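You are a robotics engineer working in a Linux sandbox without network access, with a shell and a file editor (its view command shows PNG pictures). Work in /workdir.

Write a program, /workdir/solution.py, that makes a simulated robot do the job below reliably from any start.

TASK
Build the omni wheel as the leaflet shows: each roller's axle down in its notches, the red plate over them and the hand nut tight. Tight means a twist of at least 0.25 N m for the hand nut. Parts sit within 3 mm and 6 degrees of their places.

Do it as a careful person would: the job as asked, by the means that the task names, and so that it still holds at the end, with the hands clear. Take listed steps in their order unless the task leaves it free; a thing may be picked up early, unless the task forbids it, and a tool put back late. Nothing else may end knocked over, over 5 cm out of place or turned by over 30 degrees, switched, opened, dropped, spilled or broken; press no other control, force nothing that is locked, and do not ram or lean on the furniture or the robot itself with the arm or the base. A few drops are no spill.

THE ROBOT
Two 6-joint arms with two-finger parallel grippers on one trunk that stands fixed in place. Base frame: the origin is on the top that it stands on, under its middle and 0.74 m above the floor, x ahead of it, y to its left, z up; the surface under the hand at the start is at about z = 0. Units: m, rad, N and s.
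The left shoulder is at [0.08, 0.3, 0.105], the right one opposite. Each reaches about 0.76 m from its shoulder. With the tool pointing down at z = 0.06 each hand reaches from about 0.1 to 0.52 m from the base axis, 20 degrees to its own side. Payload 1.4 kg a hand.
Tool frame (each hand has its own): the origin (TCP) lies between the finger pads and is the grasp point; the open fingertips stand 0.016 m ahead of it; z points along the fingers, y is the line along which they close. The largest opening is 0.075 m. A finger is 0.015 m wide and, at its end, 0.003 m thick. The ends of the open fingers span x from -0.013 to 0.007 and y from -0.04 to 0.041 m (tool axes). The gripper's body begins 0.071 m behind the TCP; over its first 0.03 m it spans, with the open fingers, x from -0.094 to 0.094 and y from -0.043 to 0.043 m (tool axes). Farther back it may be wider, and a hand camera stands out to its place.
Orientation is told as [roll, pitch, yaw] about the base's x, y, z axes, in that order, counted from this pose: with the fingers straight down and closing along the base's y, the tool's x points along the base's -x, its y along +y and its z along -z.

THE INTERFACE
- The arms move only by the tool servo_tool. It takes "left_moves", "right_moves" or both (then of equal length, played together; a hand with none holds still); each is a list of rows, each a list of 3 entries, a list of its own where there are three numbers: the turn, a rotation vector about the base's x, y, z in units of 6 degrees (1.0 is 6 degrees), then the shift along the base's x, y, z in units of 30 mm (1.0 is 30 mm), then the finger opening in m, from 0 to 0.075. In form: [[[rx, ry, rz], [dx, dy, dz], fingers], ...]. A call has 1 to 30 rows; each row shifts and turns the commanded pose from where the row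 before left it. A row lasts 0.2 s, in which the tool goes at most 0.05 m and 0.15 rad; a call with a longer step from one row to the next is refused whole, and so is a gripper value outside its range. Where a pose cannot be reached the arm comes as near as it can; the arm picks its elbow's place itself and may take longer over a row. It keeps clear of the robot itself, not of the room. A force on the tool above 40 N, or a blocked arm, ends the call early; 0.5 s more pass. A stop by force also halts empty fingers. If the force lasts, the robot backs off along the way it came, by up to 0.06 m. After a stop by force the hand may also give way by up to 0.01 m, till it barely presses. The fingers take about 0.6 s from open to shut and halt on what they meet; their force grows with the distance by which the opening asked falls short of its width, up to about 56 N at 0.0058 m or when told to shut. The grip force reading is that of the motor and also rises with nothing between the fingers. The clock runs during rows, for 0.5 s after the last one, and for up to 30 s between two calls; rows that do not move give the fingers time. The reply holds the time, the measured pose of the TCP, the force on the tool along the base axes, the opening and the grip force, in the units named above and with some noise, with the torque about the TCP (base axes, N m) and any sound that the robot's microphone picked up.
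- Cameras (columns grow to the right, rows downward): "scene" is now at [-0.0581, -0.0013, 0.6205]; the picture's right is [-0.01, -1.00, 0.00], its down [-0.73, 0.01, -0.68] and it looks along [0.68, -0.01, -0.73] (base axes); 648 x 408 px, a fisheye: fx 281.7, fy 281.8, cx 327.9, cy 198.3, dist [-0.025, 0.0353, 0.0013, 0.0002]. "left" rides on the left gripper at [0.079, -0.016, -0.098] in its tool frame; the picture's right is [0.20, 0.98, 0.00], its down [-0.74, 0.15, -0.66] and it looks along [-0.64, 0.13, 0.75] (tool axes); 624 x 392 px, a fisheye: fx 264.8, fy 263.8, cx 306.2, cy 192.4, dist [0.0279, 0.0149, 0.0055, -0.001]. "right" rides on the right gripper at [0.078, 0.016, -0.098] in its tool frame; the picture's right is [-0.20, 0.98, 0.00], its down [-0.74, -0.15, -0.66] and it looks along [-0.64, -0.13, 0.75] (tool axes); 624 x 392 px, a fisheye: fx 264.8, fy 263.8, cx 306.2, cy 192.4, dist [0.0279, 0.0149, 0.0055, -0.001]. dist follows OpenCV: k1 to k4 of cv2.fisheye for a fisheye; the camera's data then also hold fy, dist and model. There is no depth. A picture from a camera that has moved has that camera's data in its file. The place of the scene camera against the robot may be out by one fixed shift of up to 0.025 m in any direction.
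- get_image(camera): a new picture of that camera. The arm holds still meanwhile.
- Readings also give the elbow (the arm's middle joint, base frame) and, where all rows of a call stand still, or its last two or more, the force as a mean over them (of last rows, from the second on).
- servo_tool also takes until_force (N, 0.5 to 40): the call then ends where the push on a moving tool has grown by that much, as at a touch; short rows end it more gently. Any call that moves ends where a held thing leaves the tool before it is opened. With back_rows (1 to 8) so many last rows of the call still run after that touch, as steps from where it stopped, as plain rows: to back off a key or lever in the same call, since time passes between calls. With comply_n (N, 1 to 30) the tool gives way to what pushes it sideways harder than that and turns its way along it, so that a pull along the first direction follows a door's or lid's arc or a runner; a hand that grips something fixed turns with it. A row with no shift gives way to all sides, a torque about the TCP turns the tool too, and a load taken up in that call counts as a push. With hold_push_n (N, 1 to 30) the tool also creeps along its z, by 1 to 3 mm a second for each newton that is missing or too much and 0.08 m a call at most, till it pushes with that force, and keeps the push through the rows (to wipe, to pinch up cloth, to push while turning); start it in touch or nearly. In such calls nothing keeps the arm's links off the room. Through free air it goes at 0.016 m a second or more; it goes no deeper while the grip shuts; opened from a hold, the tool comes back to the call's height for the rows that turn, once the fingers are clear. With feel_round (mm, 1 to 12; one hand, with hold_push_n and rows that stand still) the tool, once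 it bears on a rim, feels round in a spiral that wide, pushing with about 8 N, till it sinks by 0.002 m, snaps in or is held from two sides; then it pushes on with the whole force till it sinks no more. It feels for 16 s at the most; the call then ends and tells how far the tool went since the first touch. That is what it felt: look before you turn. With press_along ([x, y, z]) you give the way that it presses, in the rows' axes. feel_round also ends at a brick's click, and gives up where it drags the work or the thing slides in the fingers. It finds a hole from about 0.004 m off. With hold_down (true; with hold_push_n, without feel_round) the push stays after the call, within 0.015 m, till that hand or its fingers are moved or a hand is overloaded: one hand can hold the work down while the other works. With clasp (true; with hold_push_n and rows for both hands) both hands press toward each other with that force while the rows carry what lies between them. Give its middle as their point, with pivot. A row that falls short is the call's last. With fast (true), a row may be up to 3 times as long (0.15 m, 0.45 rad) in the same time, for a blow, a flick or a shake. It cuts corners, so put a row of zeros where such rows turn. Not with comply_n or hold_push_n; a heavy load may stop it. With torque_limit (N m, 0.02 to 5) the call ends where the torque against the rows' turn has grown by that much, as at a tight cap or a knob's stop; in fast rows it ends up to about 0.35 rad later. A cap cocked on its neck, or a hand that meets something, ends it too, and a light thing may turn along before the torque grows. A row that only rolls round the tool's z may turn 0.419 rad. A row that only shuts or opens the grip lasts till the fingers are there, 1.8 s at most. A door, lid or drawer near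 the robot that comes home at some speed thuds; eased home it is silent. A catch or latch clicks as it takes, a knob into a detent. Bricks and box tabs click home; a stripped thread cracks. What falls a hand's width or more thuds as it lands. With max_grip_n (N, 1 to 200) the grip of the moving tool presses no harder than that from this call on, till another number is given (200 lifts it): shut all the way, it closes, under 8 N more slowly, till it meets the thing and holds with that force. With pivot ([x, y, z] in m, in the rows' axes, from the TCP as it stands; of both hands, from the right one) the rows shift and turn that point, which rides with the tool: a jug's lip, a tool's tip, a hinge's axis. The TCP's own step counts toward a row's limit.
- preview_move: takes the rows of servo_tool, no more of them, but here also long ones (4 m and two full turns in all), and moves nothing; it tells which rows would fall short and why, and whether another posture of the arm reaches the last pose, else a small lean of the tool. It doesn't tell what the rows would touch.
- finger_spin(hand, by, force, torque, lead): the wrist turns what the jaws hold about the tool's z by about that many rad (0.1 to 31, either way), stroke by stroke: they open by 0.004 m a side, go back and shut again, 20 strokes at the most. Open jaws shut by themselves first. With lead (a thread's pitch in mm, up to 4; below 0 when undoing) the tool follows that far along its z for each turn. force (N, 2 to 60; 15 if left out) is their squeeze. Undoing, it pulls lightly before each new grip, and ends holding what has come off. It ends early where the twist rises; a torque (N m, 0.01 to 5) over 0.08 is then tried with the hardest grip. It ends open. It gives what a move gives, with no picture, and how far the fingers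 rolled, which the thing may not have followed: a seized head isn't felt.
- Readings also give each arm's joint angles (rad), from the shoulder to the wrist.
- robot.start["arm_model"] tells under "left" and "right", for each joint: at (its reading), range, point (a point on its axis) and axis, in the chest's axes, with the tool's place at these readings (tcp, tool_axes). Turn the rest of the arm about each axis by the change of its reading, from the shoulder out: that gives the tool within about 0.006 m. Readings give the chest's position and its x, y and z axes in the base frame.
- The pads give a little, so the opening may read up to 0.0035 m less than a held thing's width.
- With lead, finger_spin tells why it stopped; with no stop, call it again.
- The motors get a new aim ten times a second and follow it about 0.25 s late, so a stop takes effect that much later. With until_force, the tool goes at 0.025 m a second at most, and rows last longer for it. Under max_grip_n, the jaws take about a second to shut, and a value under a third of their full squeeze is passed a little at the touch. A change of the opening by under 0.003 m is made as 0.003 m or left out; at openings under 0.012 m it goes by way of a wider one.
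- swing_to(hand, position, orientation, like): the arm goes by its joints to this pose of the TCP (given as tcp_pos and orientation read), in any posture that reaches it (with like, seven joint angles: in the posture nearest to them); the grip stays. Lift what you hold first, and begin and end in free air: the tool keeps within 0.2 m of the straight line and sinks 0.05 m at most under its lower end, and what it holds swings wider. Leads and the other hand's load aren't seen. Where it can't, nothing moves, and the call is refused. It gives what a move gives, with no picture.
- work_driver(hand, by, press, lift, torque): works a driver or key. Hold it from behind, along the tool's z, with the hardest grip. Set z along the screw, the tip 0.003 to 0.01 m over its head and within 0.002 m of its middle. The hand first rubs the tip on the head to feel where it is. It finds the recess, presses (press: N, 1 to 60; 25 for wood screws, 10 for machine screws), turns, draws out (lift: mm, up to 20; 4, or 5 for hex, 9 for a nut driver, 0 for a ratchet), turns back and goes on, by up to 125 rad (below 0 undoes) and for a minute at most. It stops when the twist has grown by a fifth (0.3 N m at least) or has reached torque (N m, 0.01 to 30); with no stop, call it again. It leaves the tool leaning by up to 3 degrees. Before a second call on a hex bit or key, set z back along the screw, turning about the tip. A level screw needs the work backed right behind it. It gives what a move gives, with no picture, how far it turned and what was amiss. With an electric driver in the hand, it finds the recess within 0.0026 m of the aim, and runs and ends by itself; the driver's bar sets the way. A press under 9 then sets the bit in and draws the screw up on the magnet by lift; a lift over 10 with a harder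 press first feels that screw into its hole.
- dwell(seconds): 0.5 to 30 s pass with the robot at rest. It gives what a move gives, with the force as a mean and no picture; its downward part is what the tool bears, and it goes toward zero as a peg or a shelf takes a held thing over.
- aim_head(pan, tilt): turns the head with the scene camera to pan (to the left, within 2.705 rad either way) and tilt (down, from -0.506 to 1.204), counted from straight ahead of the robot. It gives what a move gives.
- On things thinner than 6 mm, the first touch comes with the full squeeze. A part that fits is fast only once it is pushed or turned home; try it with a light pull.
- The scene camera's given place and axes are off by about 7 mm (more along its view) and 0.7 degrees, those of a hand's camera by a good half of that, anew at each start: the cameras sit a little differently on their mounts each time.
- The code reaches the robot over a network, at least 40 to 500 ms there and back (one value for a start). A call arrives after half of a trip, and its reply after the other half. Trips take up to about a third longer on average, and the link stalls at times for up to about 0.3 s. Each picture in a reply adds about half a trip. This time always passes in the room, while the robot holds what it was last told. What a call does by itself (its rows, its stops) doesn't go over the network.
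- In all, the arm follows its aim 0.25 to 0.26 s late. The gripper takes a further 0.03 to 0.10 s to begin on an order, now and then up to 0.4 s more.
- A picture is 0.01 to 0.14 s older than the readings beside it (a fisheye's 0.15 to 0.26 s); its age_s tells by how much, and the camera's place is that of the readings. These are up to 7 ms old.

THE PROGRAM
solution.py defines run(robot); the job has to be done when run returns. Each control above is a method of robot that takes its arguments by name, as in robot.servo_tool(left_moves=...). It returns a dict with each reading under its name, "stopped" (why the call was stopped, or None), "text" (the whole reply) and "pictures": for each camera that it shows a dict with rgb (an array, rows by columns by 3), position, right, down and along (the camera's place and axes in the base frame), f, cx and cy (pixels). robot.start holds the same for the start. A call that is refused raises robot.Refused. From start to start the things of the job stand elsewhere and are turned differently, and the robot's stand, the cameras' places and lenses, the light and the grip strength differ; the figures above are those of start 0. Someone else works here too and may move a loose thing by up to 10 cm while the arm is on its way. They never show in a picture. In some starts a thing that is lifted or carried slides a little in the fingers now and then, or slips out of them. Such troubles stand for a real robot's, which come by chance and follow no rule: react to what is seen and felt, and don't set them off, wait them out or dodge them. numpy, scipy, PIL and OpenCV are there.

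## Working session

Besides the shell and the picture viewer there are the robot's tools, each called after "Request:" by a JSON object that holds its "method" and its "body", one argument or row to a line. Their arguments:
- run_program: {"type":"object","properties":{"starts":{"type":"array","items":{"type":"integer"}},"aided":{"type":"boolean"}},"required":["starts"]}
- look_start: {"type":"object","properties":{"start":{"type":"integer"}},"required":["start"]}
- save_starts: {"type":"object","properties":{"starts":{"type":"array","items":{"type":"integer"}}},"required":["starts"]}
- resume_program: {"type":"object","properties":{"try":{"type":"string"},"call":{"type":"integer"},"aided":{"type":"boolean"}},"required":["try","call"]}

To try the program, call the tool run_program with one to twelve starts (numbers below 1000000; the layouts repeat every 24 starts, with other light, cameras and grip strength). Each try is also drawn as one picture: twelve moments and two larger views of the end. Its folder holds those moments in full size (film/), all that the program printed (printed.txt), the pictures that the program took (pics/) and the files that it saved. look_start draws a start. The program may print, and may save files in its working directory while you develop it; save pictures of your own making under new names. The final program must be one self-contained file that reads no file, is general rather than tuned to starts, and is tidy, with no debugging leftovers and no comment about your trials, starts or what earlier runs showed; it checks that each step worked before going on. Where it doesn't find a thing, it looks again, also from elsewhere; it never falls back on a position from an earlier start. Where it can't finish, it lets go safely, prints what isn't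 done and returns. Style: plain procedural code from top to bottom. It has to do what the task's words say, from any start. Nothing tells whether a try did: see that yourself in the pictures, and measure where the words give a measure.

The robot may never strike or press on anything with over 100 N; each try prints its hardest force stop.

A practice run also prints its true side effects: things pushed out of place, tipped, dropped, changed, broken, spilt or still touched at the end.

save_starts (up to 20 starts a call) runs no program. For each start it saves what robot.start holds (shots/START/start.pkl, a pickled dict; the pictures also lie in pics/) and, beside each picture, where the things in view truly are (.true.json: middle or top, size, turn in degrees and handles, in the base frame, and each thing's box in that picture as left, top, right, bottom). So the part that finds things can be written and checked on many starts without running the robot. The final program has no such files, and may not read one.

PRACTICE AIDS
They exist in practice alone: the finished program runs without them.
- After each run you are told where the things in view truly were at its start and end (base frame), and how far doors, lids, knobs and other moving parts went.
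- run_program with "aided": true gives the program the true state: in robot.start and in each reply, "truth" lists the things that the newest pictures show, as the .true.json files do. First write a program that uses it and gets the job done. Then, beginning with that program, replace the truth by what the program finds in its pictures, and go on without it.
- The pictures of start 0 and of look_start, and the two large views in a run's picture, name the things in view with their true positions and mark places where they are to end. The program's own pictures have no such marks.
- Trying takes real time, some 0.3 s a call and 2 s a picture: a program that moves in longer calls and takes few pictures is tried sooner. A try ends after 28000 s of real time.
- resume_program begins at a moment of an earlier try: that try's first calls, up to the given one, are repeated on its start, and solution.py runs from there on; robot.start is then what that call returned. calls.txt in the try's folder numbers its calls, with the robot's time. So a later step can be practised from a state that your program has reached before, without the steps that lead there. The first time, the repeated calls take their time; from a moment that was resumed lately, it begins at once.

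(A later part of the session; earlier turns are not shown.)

```bash
cd /workdir && wc -l src/*.py && cat src/e_job.py
```

```text
  255 src/a_geometry.py
  308 src/b_vision.py
  253 src/c_motion.py
  285 src/d_look.py
  555 src/e_job.py
   63 src/z_dev.py
 1719 total
# ---------------------------------------------------------------- fetching parts

def grasps(kind, yaw, pitch, lean):
    """Tool poses in a part's frame that have it between the pads, with the fingertips as low as they can go."""
    rotations = turn(Z, yaw) @ turn(X, lean) @ turn(Y, pitch) @ DOWN
    on_part, on_pad, ground = {"roller": (0, (-4.5, 0, 8), -12), "plate": (13, (-1.5, 0, 7), 1.8),
                               "nut": (11, (-4.5, 0, 9), 0)}.get(kind, (45, (-2.5, 0, 9), 34.3))
    places = on_part * Z - rotations @ on_pad
    tips = np.column_stack(combinations([-6, 5], [-22, 22], [16]))
    lowest = places[:, 2] + (rotations[:, 2] @ tips.T).min(axis=1)
    return pose(rotations, (places + np.outer(np.maximum(ground + 2.2 - lowest, 0), Z)) * MM)


def inward(arm, thing):
    """The direction to draw a part in: away from the mast, or else toward the ring in which an arm works best."""
    from_mast, out = (thing["pose"][:3, 3] - [np.zeros(3), arm["base"]]) * (1, 1, 0)
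    return unit(from_mast) if norm(from_mast) < 0.15 else unit(out) * np.sign(0.3 - norm(out))


def rakes(job, arm, thing):
    """Costs and tool poses in a part's frame that hook the shut fingertips over it, to draw it within reach."""
    pitch, roll, beyond = combinations(np.array([0, 20, 40, 48, 52, 56, 60, 64, 68]) * DEG,
                                       np.arange(-105, 106, 15) * DEG, np.array([25, 18, 8]) * MM)
    x, y, _ = thing["pose"][:3, 3] - arm["base"]
    rotations = turn(Z, np.arctan2(y, x)) @ turn(Y, -pitch) @ turn(Z, roll) @ DOWN
    top = thing["pose"][:3, 3] + (10 * MM if thing["kind"] == "roller" else NUT_TOP) * Z
    tools = pose(rotations, top - np.outer(beyond, inward(arm, thing))) @ pose(at=-16 * MM * Z)
    costs = 28 + 8 * pitch**3 + 6 * abs(np.sin(2 * roll)) - 500 * beyond
    costs[np.isinf(effort(job, arm, pose(at=RAKE_STROKE * inward(arm, thing)) @ tools, 0, thing))] = np.inf
    return costs + effort(job, arm, tools, 0, thing) + bad_luck(job, arm, thing, tools), inv(thing["pose"]) @ tools


def grasp_choices(job, arm, thing, extra=0):
    """The ways to take a part, each as cost, arm, part, tool pose in its frame and opening. A rake's opening is 0."""
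    kind, choices = thing["kind"], []
    pitches = np.array([42, 34, 25, 10, 0, -10, -20, -30, -38, -45, -50]) * DEG
    leans = np.array([0, -10, 10] + [-20, 20, -30, 30] * near_robot(thing) if kind == "roller" else [0]) * DEG
    yaw, pitch, lean = combinations(np.arange(24) * 15 * DEG, pitches, leans)
    askew = abs(np.sin(yaw)) if kind == "roller" else abs(np.sin(3 * yaw)) * (kind == "nut")
    holds, askew = grasps(kind, yaw, pitch, lean), askew.round(2)
    costs = abs(pitch) / (15 * DEG) + abs(lean) / (7 * DEG) + (askew > 0) * (3 + 2 * askew)
    costs += 5 * (pitch > 40 * DEG) + bad_luck(job, arm, thing, thing["pose"] @ holds)
    narrowest = GRIP_WIDTH[kind] + (9 if kind == "roller" and on_wheel(job, thing) else 14) * MM
    for share in np.unique(askew):
        group, opening = askew == share, np.interp(share, [0, 1], [narrowest, 56 * MM])
        totals = costs[group] + effort(job, arm, thing["pose"] @ holds[group], opening, thing)
        choices += [(total, hold, opening) for total, hold in zip(totals, holds[group])]
    if kind not in STUDDED and apart(thing, job["wheel"]) > 0.1:
        choices += [(total, hold, 0) for total, hold in zip(*rakes(job, arm, thing))]
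    return [(total + extra, arm, thing, hold, opening) for total, hold, opening in choices if np.isfinite(total)]


def near_robot(thing):
    return bool(thing["pose"][0, 3] < 0.22)


def permitted(job, arm, thing, hold, opening):
    """Whether the robot would come over a part and go down to it."""
    tools = [backed(thing["pose"] @ hold, height) for height in [0, HOVER] * near_robot(thing)]
    return not any("no clear posture" in preview(job, arm, [tool], opening) for tool in tools)


def best_choice(job, choices):
    """Arm, part, tool pose and opening of the cheapest grasp that the robot permits, or None."""
    for _, *choice in sorted(choices, key=lambda choice: choice[0])[:150]:
        if permitted(job, *choice):
            debug("grasp", choice[0], choice[1], _, choice[2])  #DBG
            return choice
    return None


def misses(job, thing):
    """The attempts to take a part from about this place that have failed."""
    return [attempt for attempt in job["missed"] if apart(thing, attempt) < 25 * MM]


def bad_luck(job, arm, thing, tools):
    """A cost for tool poses that grows with each failed attempt, most for the same arm turned the same way."""
    costs = np.zeros(len(tools))
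    for attempt in misses(job, thing):
        unlike = np.sum((tools - attempt["tool"])[:, :3, :3] ** 2, axis=(1, 2))
        costs += 2 + (attempt["arm"] == arm["name"]) * (2 + 6 * np.exp(-3 * unlike))
    return costs


def reach_for(job, arm, thing):
    """Comes over a part by sight and goes down to it."""
    for _ in range(6):
        choice = best_choice(job, grasp_choices(job, arm, thing))
        if not choice:
            raise RuntimeError(f"the {arm['name']} hand can't get at the {thing['kind']}")
        expected, (hold, opening) = thing["pose"], choice[2:]
        job["attempt"] = {"pose": expected, "arm": arm["name"], "tool": expected @ hold}
        travel(job, arm, backed(expected @ hold, HOVER), opening)
        look_at(job, arm, thing)
        shift, spin = difference(expected, thing["pose"])
        if norm(shift) < 5 * MM and norm(spin) < 6 * DEG and permitted(job, *choice):
            break
    move(job, arm, [backed(thing["pose"] @ hold, 22 * MM)], 10 * MM)
    expected = thing["pose"]
    if opening:
        look_at(job, arm, thing)
    if norm(difference(expected, thing["pose"])[0]) > 5 * MM:
        raise RuntimeError(f"the {thing['kind']} has moved")
    move(job, arm, [backed(thing["pose"] @ hold, 15 * MM), thing["pose"] @ hold], 5 * MM)
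    hand_view(job, arm)  #DBG
    if opening and difference(thing["pose"] @ hold, tool_of(arm))[0][2] > 8 * MM:
        raise RuntimeError(f"the fingers don't get down beside the {thing['kind']}")


def pick_up(job, arm, thing):
    """Takes a part and lifts it, or only draws it nearer if it is out of reach. Tells whether it is held."""
    reach_for(job, arm, thing)
    if arm["opening"] == 0:
        pressing, pull = raised(tool_of(arm), -14 * MM), pose(at=RAKE_STROKE * inward(arm, thing))
        follow(job, arm, [pressing, pull @ pressing], 4 * MM)
        hand_view(job, arm)  #DBG
        move(job, arm, [raised(pull @ pressing, 30 * MM), backed(pull @ pressing, 0.09)], 12 * MM)
        job["missed"].append(job.pop("attempt"))
        thing["pose"], arm["landmark"] = between(thing["pose"], pull @ thing["pose"], 0.6), pose()
        locate(job, arm, thing, hand_view(job, arm))
        return False
    set_fingers(job, arm, 0)
    if not max(GRIP_WIDTH[thing["kind"]] - 6 * MM, 4 * MM) < arm["width"] < 46 * MM:
        raise RuntimeError(f"the fingers missed the {thing['kind']}")
    job["things"] = [other for other in job["things"] if other is not thing]
    arm["held"] = {"kind": thing["kind"], "pose": inv(tool_of(arm)) @ thing["pose"], "looks": 0}
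    move(job, arm, [raised(tool_of(arm), 5 * MM), backed(tool_of(arm), HOVER)], 12 * MM)
    del job["attempt"]
    return True


def let_go(job, arm, gap):
    """Stops pressing, parts the fingers by a gap and draws them back."""
    tool = tool_of(arm)
    follow(job, arm, [tool], rest=0)
    arm["held"] = None
    set_fingers(job, arm, arm["width"] + gap)
    move(job, arm, [backed(tool, HOVER)], 12 * MM)


def resting_places(job, arm):
    """Places on the table for a held part, and costs that favour bare ones near both that arm and the builder."""
    kind = arm["held"]["kind"]
    room = cv2.distanceTransform(np.uint8(job["bare"]), cv2.DIST_L2, 5)[::4, ::4].ravel() * 5 * MM
    places = job["grid"][::4, ::4].reshape(-1, 3) + REST_HEIGHT[kind] * Z
    costs = 150 * np.maximum(RADIUS[kind] + 25 * MM - room, 0) + 3 * norm(places - tool_of(arm)[:3, 3], axis=1)
    costs += 40 * np.maximum(RADIUS[kind] + 0.1 - inside_table(job, places), 0)
    costs += 40 * np.maximum(abs(norm(places - job["builder"]["base"], axis=1) - 0.32) - 0.12 + RADIUS[kind], 0)
    costs += 40 * np.maximum(norm(places - arm["base"], axis=1) - 0.48, 0)
    on_table = inside_table(job, places) > RADIUS[kind]
    return places[on_table], costs[on_table]


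def laying_pose(job, arm):
    """The tool pose that lays a held part down so that the building arm can get at it from all sides."""
    kind, builder, upward = arm["held"]["kind"], dict(job["builder"], held=None), arm["held"]["pose"][2, :3]
    square = grasps(kind, *combinations(np.arange(0, 359 * DEG, SYMMETRY[kind]), [0], [0]))
    places, costs = resting_places(job, arm)
    for first in range(0, len(places), 150):
        index, yaw, tilt = combinations(np.argsort(costs)[first:first + 150], np.arange(12) * 30 * DEG, [0, 8 * DEG])
        spots = pose(turn(Z, yaw), places[index])
        less_slanted = pose(turn(unit(np.cross(Z, upward)), tilt), np.outer(tilt * RADIUS[kind], Z))
        tools = spots @ less_slanted @ inv(arm["held"]["pose"])
        totals = costs[index] + 30 * tilt + effort(job, arm, raised(tools, 4 * MM), arm["width"] + 12 * MM)
        if np.isfinite(totals.min()):
            best = np.argsort(totals)[:300]
            efforts = [effort(dict(job, arms=[builder]), builder, spots[best] @ hold, 56 * MM) for hold in square]
            totals = totals[best] + np.sort(np.minimum(efforts, 12), axis=0)[:len(square) // 2].mean(axis=0)
            debug("put", arm, spots[best[totals.argmin()]], totals.min())  #DBG
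            return tools[best[totals.argmin()]]
    raise RuntimeError(f"there is no place to put the {kind} down")


def put_down(job, arm):
    """Lays what a hand holds on the table, and notes it on the map."""
    kind, tool = arm["held"]["kind"], laying_pose(job, arm)
    travel(job, arm, backed(tool, HOVER))
    follow(job, arm, [raised(tool, 10 * MM), raised(tool, -8 * MM)], 8 * MM)
    thing = {"kind": kind, "pose": tool_of(arm) @ arm["held"]["pose"], "fit": 1, "seen": 1}
    debug("down", thing)  #DBG
    if kind in STUDDED:
        job["wheel"] = thing
    else:
        job["things"].append(thing)
    let_go(job, arm, 14 * MM)


def search(job, kind, round_):
    """Moves the arms elsewhere and looks with all three cameras. What a hand sees clearly counts without the head."""
    seen, spin = [], (round_ > 1) * [0, -60, 60][job["setbacks"] % 3] * DEG
    for arm in job["arms"]:
        park(job, arm, [120, 20, -30, 80, -60, 50][round_ % 6] * DEG, spin)
        if kind != "hub":
            view = hand_view(job, arm)
            view["hidden"] |= mask_of(view, job["wheel"]["pose"], [prism(circle(85 * MM), 0, 30 * MM)])
            seen += note_parts(job, view, kind, tool_of(arm)[:3, 3], 0.25)
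    survey(job)
    for thing in seen:
        mapped = any(believable(other) and apart(thing, other) < 45 * MM for other in job["things"])
        if thing["fit"] > 0.78 and not mapped:
            job["things"].append(thing)


def next_part(job, kind):
    """The arm and the loose part of a kind that is easiest to get. Doubtful parts are tried only after a search."""
    survey(job)
    for round_ in range(7):
        choices = []
        for thing in [thing for thing in job["things"] if thing["kind"] == kind]:
            failures = len(misses(job, thing))
            doubt = failures - 1 if believable(thing) else 2 * failures + 15 * (0.7 - thing["fit"])
            if round_ >= min(doubt, 6):
                extra = 10 * (1 - thing["fit"]) + 30 * min(apart(thing, job["wheel"]), 0.15)
                extra -= 100 * on_wheel(job, thing)
                for arm in job["arms"]:
                    choices += grasp_choices(job, arm, thing, extra + 5 * (arm is not job["builder"]))
        choice = best_choice(job, choices)
        if choice:
            return choice[:2]
        search(job, kind, round_)
    raise RuntimeError(f"no loose {kind} is to be found within reach")


def held_squarely(arm, slack=1.0):
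    """Whether the part lies in the fingers so that it can be measured and fitted."""
    axle, _, upward = arm["held"]["pose"][:3, :3].T
    if arm["held"]["kind"] == "roller":
        return abs(axle[1]) < 0.17 and abs(axle @ turn(Y, 4 * DEG) @ X) > np.cos(19 * DEG * slack)
    return abs(upward[2]) > np.cos(7 * DEG * slack)


def fetch(job, kind):
    """Gets a part squarely into the building hand, by way of a nearer place on the table if need be."""
    for _ in range(12):
        arm, thing = next_part(job, kind)
        if arm is not job["builder"]:
            park(job, job["builder"], 20 * DEG)
        if pick_up(job, arm, thing):
            if measure_held(arm, hand_view(job, arm)) and arm is job["builder"] and held_squarely(arm):
                return
            put_down(job, arm)
        if arm is not job["builder"]:
            park(job, arm)
    raise RuntimeError(f"no {kind} could be taken squarely")


# ---------------------------------------------------------------- building the wheel

def come_over(job, arm, places, costs, height):
    """Carries the held part to a height over the best of some places on the wheel. Gives that place."""
    tools = job["wheel"]["pose"] @ places @ inv(arm["held"]["pose"])
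    costs = costs + effort(job, arm, tools, arm["width"] + 8 * MM, job["wheel"])
    if not np.isfinite(costs.min()):
        raise RuntimeError(f"the hand can't bring the {arm['held']['kind']} to its place")
    travel(job, arm, raised(tools[costs.argmin()], height))
    return places[costs.argmin()]


def line_up(job, arm, place, height):
    """Brings the held part to a height over its place on the wheel, by sight. Gives the tool pose that fits it."""
    lead = np.zeros(3)
    for attempt, tolerance in enumerate(np.array([1.2, 1.2, 1.5, 1.8, 2.2, 3]) * MM):
        measure_held(arm, look_at(job, arm, job["wheel"]))
        goal = job["wheel"]["pose"] @ place
        shift, spin = difference(tool_of(arm) @ arm["held"]["pose"], raised(goal, height))
        debug("line", height, shift, spin)  #DBG
        if norm(shift[:2]) > 25 * MM or not held_squarely(arm, 1.4):
            break
        there = norm(shift * (1, 1, 0.15)) < tolerance and norm(spin) < 3 * DEG
        if attempt and not there:
            lead[:2] += np.clip(shift[:2] / 2, -1 * MM, 1 * MM)
        tool = pose(at=lead) @ goal @ inv(arm["held"]["pose"])
        if there:
            return tool
        move(job, arm, [raised(tool, height + max(-shift[2] / 2, 10 * MM)), raised(tool, height)], 8 * MM)
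    raise RuntimeError(f"the {arm['held']['kind']} could not be lined up with its place")


def lower_into(job, arm, place, offset, height, depth):
    """Lines the held part up over a place on the wheel and lowers it till it bears. Gives how far off it is."""
    tool = line_up(job, arm, place @ pose(at=offset), height)
    follow(job, arm, [raised(tool, height - 2 * MM), raised(tool, -depth)], 3 * MM)
    if arm["held"]["kind"] == "plate":
        measure_held(arm, hand_view(job, arm))
    else:
        look_at(job, arm, job["wheel"])
    debug("line", 0, *difference(tool_of(arm) @ arm["held"]["pose"], job["wheel"]["pose"] @ place))  #DBG
    return (inv(job["wheel"]["pose"] @ place) @ tool_of(arm) @ arm["held"]["pose"])[:3, 3]


def roller_places(index):
    """The ways to hold a roller in some seats, and what their leaning costs."""
    index, flip, lean = combinations(index, [0, np.pi], np.array([0, -10, 10, -18, 18]) * DEG)
    return seat_of(index) @ pose(turn(Z, flip) @ turn(X, lean)), abs(lean) / (6 * DEG)


def seat_roller(job, arm):
    fetch(job, "roller")
    place = come_over(job, arm, *roller_places(np.flatnonzero(~job["filled"])), HOVER)
    for along, allowed in np.array([[0, 2.2], [0, 2.2], [1.5, 3], [-1.5, 3], [0, 5]]) * MM:
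        _, aside, height = lower_into(job, arm, place, along * X, 18 * MM, 6 * MM)
        if abs(aside) < 1.5 * MM and height < allowed:
            job["filled"][round(np.arctan2(place[1, 3], place[0, 3]) / SYMMETRY["hub"])] = True
            let_go(job, arm, 8 * MM)
            check_seats(job, look_at(job, arm, job["wheel"]))
            return
        move(job, arm, [raised(tool_of(arm), 28 * MM - height)], 5 * MM)
    raise RuntimeError("the roller doesn't go down into its notches")


def seat_rollers(job, arm):
    """Seats rollers till a look from two sides shows all eight in place. Gives the last picture."""
    for _ in range(14):
        if job["filled"].all() or strays(job, "roller"):
            view = inspect_wheel(job, arm, 2)
            if job["filled"].all():
                return view
        debug("mark", job, "roller", job["filled"].sum())  #DBG
        seat_roller(job, arm)
    raise RuntimeError("the rollers don't stay in their seats")


def fit_plate(job, arm, post_turn):
    fetch(job, "plate")
    plate = {"kind": "plate", "pose": tool_of(arm) @ arm["held"]["pose"]}
    angles = post_turn - square_turn(hand_view(job, arm), plate) + np.arange(4) * 90 * DEG
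    place = come_over(job, arm, pose(turn(Z, angles), HUB_TOP * Z), 0, 55 * MM)
    line_up(job, arm, place, 46 * MM)
    for _ in range(3):
        height = lower_into(job, arm, place, np.zeros(3), 20 * MM, 7 * MM)[2]
        if height < 3 * MM:
            job["wheel"]["kind"] = "wheel"
            let_go(job, arm, 14 * MM)
            return
        move(job, arm, [raised(tool_of(arm), 28 * MM - height)], 5 * MM)
    raise RuntimeError("the plate doesn't go down over the post")


def round_stud(centre, first, last, count=16):
    """Tool poses that hold the nut at a centre, from one heading to another."""
    return pose(at=centre + 4 * MM * Z) @ grasps("nut", *combinations(np.linspace(first, last, count), [0], [0]))


def turning_range(job, arm):
    """The first and last heading of the longest clockwise stroke that the wrist and the room allow."""
    joints = joints_for(arm, round_stud(job["wheel"]["pose"][:3, 3] + NUT_SEAT * Z, 0, -715 * DEG, 144))
    free = reachable(arm, joints, 0.12) & (clearance(job, arm, joints, NUT_OPENING, job["wheel"])[0] > 15 * MM)
    steps = max(np.split(np.arange(144), np.flatnonzero(~free)), key=len)
    return (steps[0] + 1) * -5 * DEG, steps[-1] * -5 * DEG


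def start_nut(job, arm):
    """Sets the nut on the stud and gives it a first stroke under a light push, so that the thread takes."""
    fetch(job, "nut")
    first, last = turning_range(job, arm)
    nut = round_stud(np.zeros(3), first - 10 * DEG, last)[0] @ arm["held"]["pose"]
    place = pose(turn(Z, [heading(nut) - heading(job["wheel"]["pose"])]), STUD_TOP * Z)
    place = come_over(job, arm, place, 0, 25 * MM)
    for offset in np.array([[0, 0, 0], [1, 0, 0], [-0.5, 1, 0], [-0.5, -1, 0]]) * MM:
        height = lower_into(job, arm, place, offset, 7 * MM, 14 * MM)[2]
        if height < -5 * MM:
            wheel, spins = job["wheel"]["pose"], pose(turn(Z, np.linspace(0, last - first + 20 * DEG, 16)))
            follow(job, arm, wheel @ spins @ inv(wheel) @ raised(tool_of(arm), -5 * MM))
            let_go(job, arm, NUT_OPENING - arm["width"])
            return
        move(job, arm, [raised(tool_of(arm), 17 * MM - height)], 5 * MM)
    raise RuntimeError("the nut doesn't go onto the stud")


def grip_nut(job, arm, tools):
    """Turns the open fingers back through some poses and shuts them on the nut, their tips well above the plate."""
    move(job, arm, tools, 15 * MM)
    lead = 0
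    for _ in range(4):
        sag = difference(tool_of(arm), tools[-1])[0][2]
        if abs(sag) < 1.5 * MM:
            break
        lead += 1.2 * sag
        move(job, arm, [raised(tools[-1], lead)], 5 * MM)
    set_fingers(job, arm, 0)
    if abs(arm["width"] - GRIP_WIDTH["nut"]) > 5 * MM:
        raise RuntimeError("the fingers missed the nut")


def tighten(job, arm, centre, angle, last, idle):
    """Bears down so that the wheel holds on the table, and turns the nut step by step. Gives the twist reached."""
    depth, push, twists = 0, 0, [0]
    for _ in range(40):
        wanted = min(21 + 2 * np.sum(np.array(twists) > 0.15), 31)
        depth = np.clip(depth + min(wanted - push, 12) * 1.1 * MM, 0, 0.11)
        step = (push > 16) * np.clip((TWIST_AIMED + 0.03 - twists[-1]) / 1.3, 2 * DEG, 11 * DEG)
        angle = max(angle - step, last)
        reply = follow(job, arm, round_stud(centre - depth * Z, angle, angle, 1), 5 * MM, rest=3)
        push = reply[arm["name"] + "_ft_force"][2]
        twists += [reply[arm["name"] + "_torque"][2] - idle] if step else []
        if twists[-1] > TWIST_AIMED or angle == last or reply["stopped"]:
            break
    follow(job, arm, round_stud(centre, angle, angle, 1), 8 * MM)
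    debug("twists", np.array(twists) * 100, idle, depth / MM)  #DBG
    return max(twists)


def screw_nut(job, arm):
    """Runs the nut down stroke by stroke, each centred by sight, and tightens it. Gives the twist reached.

    The nut counts as tight when it is seen to be down and has stood the twist again in a new, higher grip.
    """
    first, last = turning_range(job, arm)
    if first - last < 75 * DEG:
        raise RuntimeError("the hand has no room to turn the nut")
    home, gaps, firm, idle = job["wheel"]["pose"][:3, 3], [], [], job["idle twists"]
    travel(job, arm, round_stud(home + (NUT_SEAT + 35 * MM) * Z, last, last)[0], NUT_OPENING)
    for _ in range(80):
        nut = nut_on_stud(job, look_at(job, arm, job["wheel"]))
        if nut is None:
            raise RuntimeError("the nut is not on the stud")
        gaps.append(nut[2, 3] - job["wheel"]["pose"][2, 3] - NUT_SEAT)
        stalled = len(gaps) > 4 and gaps[-5] - gaps[-1] < 0.2 * MM * (first - last)
        if len(firm) >= (2 if gaps[-1] < 0.35 * MM else 4):
            if gaps[-1] > 2.5 * MM:
                raise RuntimeError("the nut jams before it is down on the plate")
            return max(firm)
        centre, start = nut[:3, 3] + len(firm) * MM * Z, first - (first - heading(nut)) % SYMMETRY["nut"]
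        angle = last + (heading(tool_of(arm)) + np.pi - last + 1) % (2 * np.pi) - 1
        grip_nut(job, arm, round_stud(centre, angle, start))
        if idle and (gaps[-1] < 1.1 * MM or stalled):
            twist = tighten(job, arm, centre, start, last, np.median(idle))
            firm = firm + [twist] if twist > TWIST_NEEDED + 0.05 else []
        else:
            centres = np.linspace(centre, [*home[:2], centre[2] - 3 * MM], 16)
            idle.append(follow(job, arm, round_stud(centres, start, last), rest=2)[arm["name"] + "_torque"][2])
        set_fingers(job, arm, NUT_OPENING)
    raise RuntimeError("the nut doesn't get tight")


def new_arm(name, side):
    base = np.array([0.06, 0.3 * side, 0])
    return {"name": name, "side": side, "base": base, "stated": {"base": base}, "opening": WIDE_OPEN, "held": None,
            "errors": np.zeros(6), "covariance": np.diag([0.012] * 3 + [0.045] * 3 + [0] * 6) ** 2,
            "landmark": pose(), "last read": np.zeros(6), "free moves": 1, "mount found": False}


def begin(robot):
    grid = table_grid(*WHOLE_TABLE, 5 * MM)
    return {"robot": robot, "arms": [new_arm("left", 1), new_arm("right", -1)], "random": np.random.default_rng(0),
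            "wheel": None, "things": [], "missed": [], "setbacks": 0, "wheel moves": 0, "leaflet": None,
            "idle twists": [], "filled": np.zeros(8, bool), "grid": grid, "bare": np.zeros(grid.shape[:2], bool)}


def find_wheel(job, views):
    """Finds the wheel, gives it to the nearer arm to build, and looks it over."""
    survey(job)
    for round_ in range(6):
        if job["wheel"]:
            nearer = min(job["arms"], key=lambda arm: norm(arm["base"] - job["wheel"]["pose"][:3, 3]))
            builder = job.setdefault("builder", nearer)
            park(job, next(arm for arm in job["arms"] if arm is not builder))
            for plate in strays(job, "plate"):
                if pick_up(job, builder, plate):
                    measure_held(builder, hand_view(job, builder))
                    put_down(job, builder)
            try:
                return inspect_wheel(job, builder, views)
            except RuntimeError as trouble:
                print("Looking again:", trouble)
        search(job, "hub", round_)
    raise RuntimeError("the wheel is not to be found within reach")


def make_room(job, arm):
    """Carries the wheel to a better place if the hand can't work all round it where it stands."""
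    cleared = dict(job, things=[thing for thing in job["things"] if thing["kind"] != "roller"])
    hold, worst = grasps("roller", *np.zeros((3, 1))), 0
    for index in np.flatnonzero(~job["filled"]):
        places, costs = roller_places(index)
        tools = job["wheel"]["pose"] @ places @ hold
        worst = max(worst, min(costs + effort(cleared, arm, tools, 32 * MM, job["wheel"])))
    first, last = turning_range(job, arm)
    debug("room", worst, (first - last) / DEG)  #DBG
    if (worst > 5 or first - last < 130 * DEG) and job["wheel moves"] < 3:
        job["wheel moves"] += 1
        pick_up(job, arm, job["wheel"])
        job["wheel"]["fit"] = 0
        put_down(job, arm)
        inspect_wheel(job, arm, 3)


def free_hands(job):
    """Raises both hands, and lays down what they still hold."""
    for arm in job["arms"]:
        if arm["held"] and arm["width"] < 4 * MM:
            arm["held"] = None
        if not arm["held"] and arm["opening"] == 0:
            set_fingers(job, arm, arm["width"] + 14 * MM)
        if tool_of(arm)[2, 3] < 0.085:
            raise_hand(job, arm)
        if arm["held"]:
            survey(job)
            put_down(job, arm)


def build(job):
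    """Takes up the job from wherever it stands. Gives the twist of the nut."""
    free_hands(job)
    view = find_wheel(job, 2 if job["setbacks"] else 4)
    arm = job["builder"]
    if job["wheel"]["kind"] == "hub":
        make_room(job, arm)
        view = seat_rollers(job, arm)
        debug("mark", job, "plate")  #DBG
        fit_plate(job, arm, square_turn(view, job["wheel"]))
        view = inspect_wheel(job, arm, 1)
    if nut_on_stud(job, view) is None:
        debug("mark", job, "nut")  #DBG
        if job["setbacks"]:
            note_parts(job, view, "nut", job["wheel"]["pose"][:3, 3], 0.09)
        make_room(job, arm)
        start_nut(job, arm)
    debug("mark", job, "screw")  #DBG
    return screw_nut(job, arm)


def left_to_do(job):
    if job["wheel"] and job["wheel"]["kind"] == "wheel":
        return "the hand nut is not tight"
    return f"{job['filled'].sum()} of 8 rollers are seated, the plate is not on and the hand nut is not tight"


def run(robot):
    robot = _Proxy(robot)  #DBG
    job, twist = begin(robot), None
    _S["job"] = job  #DBG
    while twist is None and job["setbacks"] < 30:
        try:
            if job["leaflet"] is None:
                find_room(job)
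                survey(job)
            for arm in job["arms"]:
                if not arm["mount found"]:
                    find_mount(job, arm)
            twist = build(job)
        except (RuntimeError, np.linalg.LinAlgError, robot.Refused) as trouble:
            print("Setback:", trouble)
            job["setbacks"] += 1
            job["missed"] += filter(None, [job.pop("attempt", None)])
    try:
        free_hands(job)
        if "builder" in job:
            park(job, job["builder"], 0)
    except (RuntimeError, robot.Refused) as trouble:
        print("The hands are not clear:", trouble)
    print(f"The wheel is built; the nut took {twist:.2f} N m." if twist else f"Not done: {left_to_do(job)}.")
```

View /workdir/runs/049_start244/film.png

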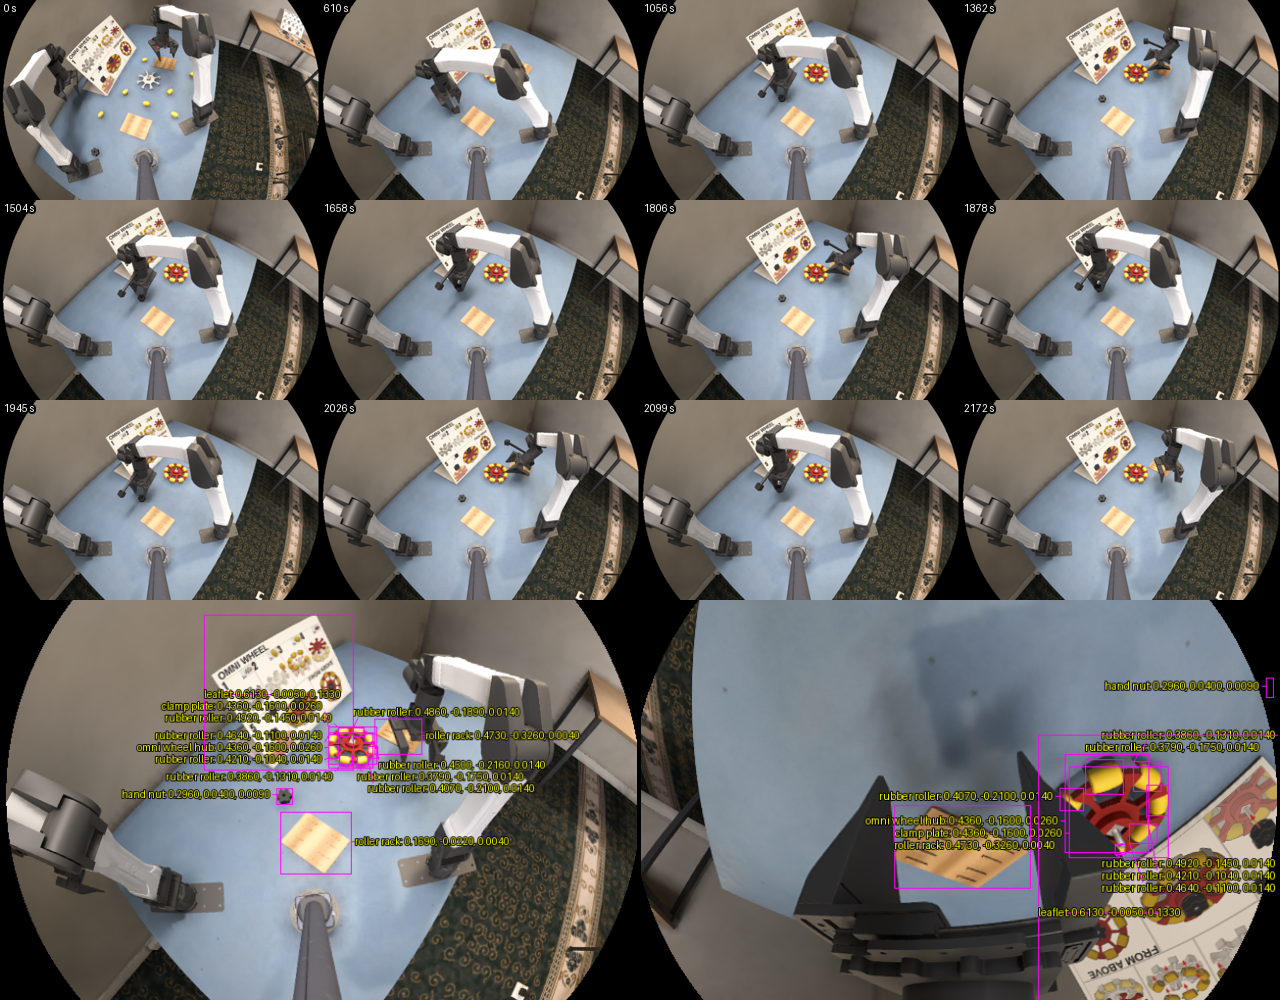

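View /workdir/runs/049_start246/film.png

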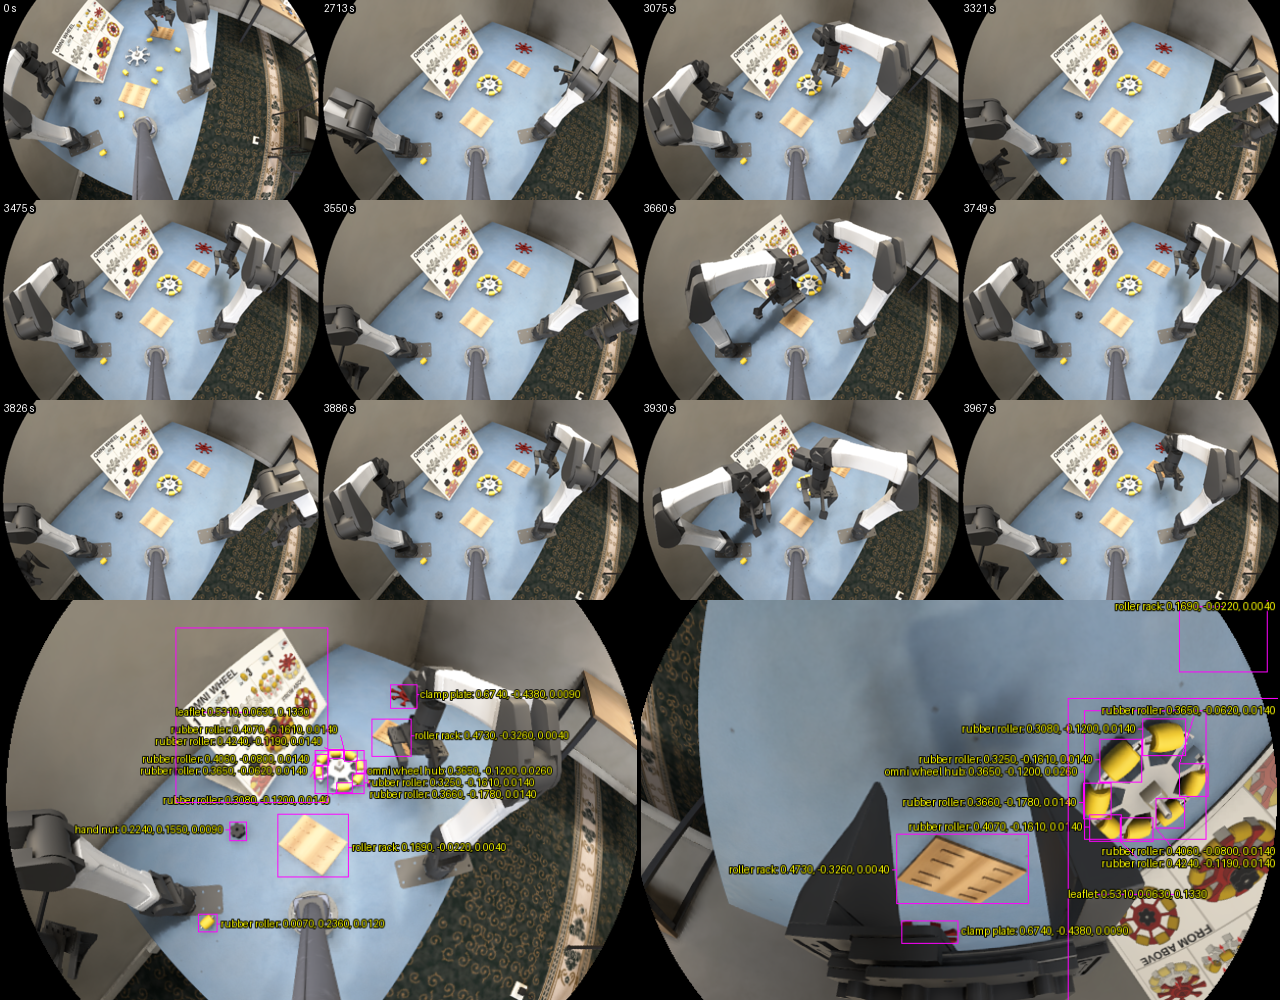

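```bash
cd /workdir && cat src/c_motion.py
```

```text
# ---------------------------------------------------------------- keeping clear of things

def true_joints(arm):
    return joints_for(arm["stated"], arm["read"]) + arm["errors"]


def tool_of(arm):
    return link_frames(arm, true_joints(arm))[-1]


def reachable(arm, joints, spare=0.0):
    read = joints - arm["errors"]
    return np.all((read > JOINT_LOW + spare) & (read < JOINT_HIGH - spare), axis=-1)


def arm_balls(arm, joints, opening):
    """Balls that cover an arm and what it holds: their middles for each row of joint angles, and their radii."""
    upper = [[0, 0, z, 50] for z in (150, 210, 264)]
    fore = [[x, 0, 60, 48] for x in (50, 115, 180, 245)]
    wrist = [[0, 0, -74, 48], [60, 0, -66, 46]]
    finger = np.array([[2.5, 1.5, 13.5, 2.5], [-4, 1.5, 13.5, 2.5], [1, 2.5, 4, 4], [-10, 2.5, 4, 4], [-1, 3, -10, 6],
                       [-19, 3, -10, 6], [-4, 6, -27, 9], [-31, 6, -27, 9], [-8, 11, -50, 14], [-40, 11, -50, 14]])
    finger[:, 1] += opening / 2 / MM
    hand = [*finger, *finger * (1, -1, 1, 1), *([x, y, -87, 24] for x in (-76, -44, -12) for y in (-30, 0, 30)),
            [-44, 0, -120, 40], [45, -16 * arm["side"], -106, 17], [86, -16 * arm["side"], -106, 20]]
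    if arm["held"]:
        cloud = np.vstack(solid(arm["held"]["kind"]))
        corners = cloud[np.argmax(cloud @ prism(circle(1)[1::3], -1, 1).T, axis=0)]
        hand += [[*corner / MM, 1] for corner in apply(arm["held"]["pose"], corners)]
    groups = [np.array(group) * MM for group in (upper, fore, wrist, hand)]
    middles = [apply(frames, group[:, :3]) for frames, group in zip(link_frames(arm, joints), groups)]
    return np.concatenate(middles, axis=-2), np.vstack(groups)[:, 3]


def robot_balls(job, arms, mast_top=0.5):
    """Rows of middle and radius of balls that cover the mast, the arms' bases and the given arms."""
    rows = [[0, 0, 0.025, 0.06]] + [[0.02 - 0.26 * z, 0, z, 0.035] for z in np.arange(0.1, mast_top, 0.04)]
    rows += [[*arm["stated"]["base"][:2], z, 0.055] for arm in job["arms"] for z in (0.03, 0.1)]
    return np.vstack([rows] + [np.column_stack(arm_balls(arm, true_joints(arm), arm["width"])) for arm in arms])


def obstacles(job, arm, skip):
    """Upright cylinders that an arm must not touch, as rows of middle, radius and half height."""
    rows = list(robot_balls(job, [other for other in job["arms"] if other["name"] != arm["name"]])[:, [0, 1, 2, 3, 3]])
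    rows += [[-0.13, 0, 0, 0.07, 0.6], [*arm["stated"]["base"], 0.048, 0.15]]
    shapes = {"roller": [[-6, 0, 0, 12.5, 12], [6, 0, 0, 12.5, 12]], "nut": [[0, 0, 0, 20, 18]],
              "plate": [[0, 0, 0, 66, 8], [0, 0, 0, 21, 18]], "hub": [[0, 0, 0, 70, 26], [0, 0, 0, 14, 52]],
              "wheel": [[0, 0, 0, 70, 26], [0, 0, 0, 21, 61]]}
    if skip and apart(skip, job["wheel"]) < 0.1:
        shapes["hub"][:1] = [[*seat_of(index)[:3, 3] / MM, 14, 12] for index in np.flatnonzero(job["filled"])]
        shapes["hub"] += [[*middle, 0, 6, 16] for middle in circle(55)[3::6]] + [[0, 0, 0, 31, 16]]
    for thing in filter(None, job["things"] + [job["wheel"]]):
        if thing is not skip and believable(thing):
            shape = np.array(shapes[thing["kind"]]) * MM
            rows += list(np.c_[apply(thing["pose"], shape[:, :3]), shape[:, 3:]])
    return np.array(rows, np.float32)


def outside(*sides):
    """The distance from a convex shape, given how far a point lies beyond sides that are square to each other."""
    return norm(np.maximum(sides, 0), axis=0) + np.minimum(np.max(sides, axis=0), 0)


def clearance(job, arm, joints, opening, skip=None):
    """For each row of joint angles, the arm's distance from the nearest obstacle and from the table."""
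    middles, radii = arm_balls(arm, joints, opening)
    across, back, up = np.moveaxis(apply(inv(job["leaflet"]), middles), -1, 0)
    before = (up * LEAFLET[1] - back * LEAFLET[2]) / norm(LEAFLET[1:])
    gaps = outside(abs(across) - LEAFLET[0], np.maximum(before, up - LEAFLET[2]), back - 0.195)
    gaps = np.minimum(gaps, job["edges"][1][0] - middles @ job["edges"][0][0])
    x, y, z = np.moveaxis(np.float32(middles), -1, 0)
    base_x, base_y, _ = abs(arm["stated"]["base"])
    gaps = np.minimum(gaps, outside(abs(x - base_x) - 0.04, abs(abs(y) - base_y) - 0.108, z - 0.075))  # the arms' feet
    for at_x, at_y, at_z, radius, half in obstacles(job, arm, skip):
        gaps = np.minimum(gaps, outside(np.hypot(x - at_x, y - at_y) - radius, abs(z - at_z) - half))
    return (gaps - radii).min(axis=-1), (z - radii).min(axis=-1)


def backed(tool, distance):
    """A tool pose drawn back, halfway between straight up and along its fingers."""
    return pose(at=distance * unit(Z - tool[..., :3, 2])) @ tool


def effort(job, arm, tools, opening, skip=None):
    """How awkward each of some tool poses is to get to from above; infinite where it can't be done."""
    low, high = joints_for(arm, tools), joints_for(arm, backed(tools, HOVER))
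    possible = reachable(arm, low, 0.06) & reachable(arm, high, 0.06)
    costs = np.full(len(tools), np.inf)
    if possible.any():
        low, high = low[possible], high[possible]
        gap, height = clearance(job, arm, low, opening, skip)
        gap = np.minimum(gap, clearance(job, arm, high, opening, skip)[0])
        cramped = 6 * np.maximum(1 - gap / (15 * MM), 0) ** 2 + 0.5 * np.maximum(1 - gap / (50 * MM), 0)
        strained = np.sum([~reachable(arm, low, spare) for spare in (0.1, 0.15, 0.2, 0.3)], axis=0) / 2
        strained += 10 * np.maximum(-0.7 - np.minimum(low, high)[:, 2], 0)  # a stretched arm sways
        way = 0.15 * norm(high - true_joints(arm), axis=1)
        costs[possible] = np.where((gap > -3 * MM) & (height > -2 * MM), cramped + strained + way, np.inf)
    return costs


def joints_between(start, end):
    return np.linspace(start, end, 2 + int(norm((end - start) * JOINT_LEVERS) / 0.012))


def route(job, arm, goal, opening, count=60):
    """A short way to some joint angles that keeps well clear of everything, by way of some of so many random stops."""
    start = true_joints(arm)
    shares, sizes = job["random"].random((2, 25 * count, 1))
    stops = start + np.clip(1.3 * shares - 0.15, 0, 1) * (goal - start)
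    stops += job["random"].normal(0, (0.6, 0.6, 0.6, 0.5, 0.15, 0.7), stops.shape) * sizes
    stops = stops[reachable(arm, stops, 0.1)]

    def room(joints):
        gap, height = clearance(job, arm, joints, opening)
        x, y, _ = np.transpose(apply(link_frames(arm, joints)[-1], [-WRIST_TO_TOOL])[:, 0] - arm["base"])
        ahead_of_base = x * np.cos(joints[:, 0]) + y * np.sin(joints[:, 0])
        return np.min([gap, height - 20 * MM, ahead_of_base - 50 * MM], axis=0)

    least = min(8 * MM, *room(np.array([start, goal])) - 3 * MM)
    stops = np.vstack([start, goal, stops[room(stops) > least + 10 * MM][:count]])
    costs = norm((stops[:, None] - stops) * JOINT_LEVERS, axis=-1) + 0.02
    checked = set()
    while True:
        totals, previous = dijkstra(costs, indices=0, return_predecessors=True)
        if not np.isfinite(totals[1]):
            if count > 100:
                raise RuntimeError(f"the {arm['name']} arm finds no free way")
            return route(job, arm, goal, opening, 2 * count)
        path = [1]
        while path[0] != 0:
            path.insert(0, previous[path[0]])
        legs = set(zip(path, path[1:])) - checked
        if not legs:
            return stops[path]
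        for a, b in legs:
            gaps = room(joints_between(stops[a], stops[b]))
            costs[a, b] *= 1 + 12 * np.mean(np.maximum(1 - gaps / (28 * MM), 0) ** 2) if gaps.min() > least else np.inf
        checked |= legs


# ---------------------------------------------------------------- moving

def command(job, control, **arguments):
    """Calls one of the robot's controls and notes the readings of both arms."""
    reply = getattr(job["robot"], control)(**arguments)
    for arm in job["arms"]:
        orientation = Rotation.from_euler("xyz", reply[arm["name"] + "_orientation"]).as_matrix() @ DOWN
        arm["read"] = pose(orientation, reply[arm["name"] + "_tcp_pos"])
        arm["width"] = reply[arm["name"] + "_grip_width"]
        arm.setdefault("aim", arm["read"])
    return reply


def as_read(arm, tool):
    """What the arm reads when its tool truly has this pose."""
    joints = joints_for(arm, tool)
    if not reachable(arm, joints, -0.05):
        raise RuntimeError(f"a pose is out of the {arm['name']} arm's reach")
    return link_frames(arm["stated"], joints - arm["errors"])[-1]


def row_for(shift, spin, opening):
    return [(spin / (6 * DEG)).tolist(), (shift / (30 * MM)).tolist(), float(opening)]


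def preview(job, arm, tools, opening):
    """What the robot, which keeps its arms off its own body, says about a way through some tool poses."""
    goals = [arm["aim"]] + [as_read(arm, tool) for tool in tools]
    rows = [row_for(shift, spin, opening) for shift, spin in map(difference, goals, goals[1:])]
    return job["robot"].preview_move(**{arm["name"] + "_moves": rows})["text"]


def follow(job, arm, tools, step=0.04, rest=1):
    """Eases the tool through some poses, by at most a step each row, and rests there. Gives the last reply."""
    goals = [arm["aim"]] + [as_read(arm, tool) for tool in tools]
    legs = [difference(start, end) for start, end in zip(goals, goals[1:])]
    times = np.cumsum([0] + [max(norm(shift) / step, norm(spin) / 0.145, 1e-6) for shift, spin in legs])
    aims = [arm["aim"]]
    for phase in np.linspace(0, np.pi / 2, int(times[-1] * np.pi / 2) + 4)[1:] if legs else []:
        leg, share = divmod(np.interp(times[-1] * np.sin(phase) ** 2, times, np.arange(len(times))) - 1e-9, 1)
        aims.append(between(goals[int(leg)], goals[int(leg) + 1], share))
    aims += aims[-1:] * rest
    rows = [row_for(shift, spin, arm["opening"]) for shift, spin in map(difference, aims, aims[1:])]
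    for first in range(0, len(rows), 30):
        reply = command(job, "servo_tool", **{arm["name"] + "_moves": rows[first:first + 30]})
        if reply["stopped"]:
            arm["aim"], arm["free moves"] = arm["read"], 0
            return reply
    arm["aim"] = aims[-1]
    return reply


def move(job, arm, tools, step=0.04):
    """Moves through free air. There the arm rests close to the robot's aim, which tells where that aim is."""
    for _ in range(4):
        reply = follow(job, arm, tools, step)
        if reply["stopped"]:
            raise RuntimeError(f"the {arm['name']} arm was stopped: {reply['stopped']}")
        if arm["held"] and arm["width"] < 4 * MM:
            raise RuntimeError(f"the {arm['held']['kind']} slipped out of the fingers")
        shift, spin = difference(arm["aim"], arm["read"])
        debug("lag", shift / MM, spin / DEG)  #DBG
        arrived = norm(shift * (1, 1, 0.5)) < 6 * MM and norm(spin) < 3 * DEG
        arm["free moves"] = arm["free moves"] + 1 if arrived else 1
        arm["aim"] = between(arm["aim"], arm["read"], max(1 / arm["free moves"], 0.06))
        if arrived:
            return
        if norm(shift) > 40 * MM:
            break
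        tools = tools[-1:]
    raise RuntimeError(f"the {arm['name']} arm fell short by {norm(shift) / MM:.0f} mm")


def travel(job, arm, tool, opening=WIDE_OPEN):
    """Goes round whatever is in the way to a tool pose; empty fingers take the given opening."""
    if not arm["held"]:
        arm["opening"] = opening
    stops = route(job, arm, joints_for(arm, tool), max(arm["opening"], arm["width"] if arm["held"] else 0))
    joints = np.vstack([joints_between(start, end)[1:] for start, end in zip(stops, stops[1:])])
    move(job, arm, link_frames(arm, joints)[-1])


def raise_hand(job, arm):
    """Lifts a hand clear of the table; toward the side with most room, if the robot's own body is in the way."""
    tool = tool_of(arm)
    straight = [raised(tool, min(20 * MM, 0.09 - tool[2, 3])), backed(tool, 0.11 - tool[2, 3])]
    slants = turn(Z, np.arange(8) * 45 * DEG) @ X
    gaps, _ = clearance(job, arm, joints_for(arm, pose(at=30 * MM * (slants + Z)) @ tool), arm["width"])
    for slant in [np.zeros(3), *slants[np.argsort(-gaps)]]:
        way = [pose(at=slant * (stop - tool)[2, 3]) @ stop for stop in straight]
        way = [stop for stop in way if reachable(arm, joints_for(arm, stop))]
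        if way and "robot's body" not in preview(job, arm, way, arm["opening"]):
            return move(job, arm, way, 12 * MM)


def set_fingers(job, arm, opening):
    arm["opening"] = float(min(opening, WIDE_OPEN))
    follow(job, arm, [], rest=2)


def park(job, arm, bearing=70 * DEG, spin=0.0):
    """Takes an arm out of the way, to about this bearing from straight ahead toward its own side."""
    angle, reach, height = combinations(np.arange(-60, 131, 10) * DEG, [0.2, 0.25, 0.3], [0.09, 0.13])
    ahead = pose(turn(Z, spin * arm["side"]) @ DOWN, np.c_[reach, 0 * reach, height])
    tools = pose(turn(Z, angle * arm["side"]), arm["base"]) @ ahead
    costs = 4 * effort(job, arm, raised(tools, -HOVER / 2), WIDE_OPEN) + 1.5 * abs(angle - bearing)
    for choice in np.argsort(costs)[:np.isfinite(costs).sum():4][:5]:
        try:
            return travel(job, arm, tools[choice])
        except RuntimeError as trouble:
            print("Parking elsewhere:", trouble)
```

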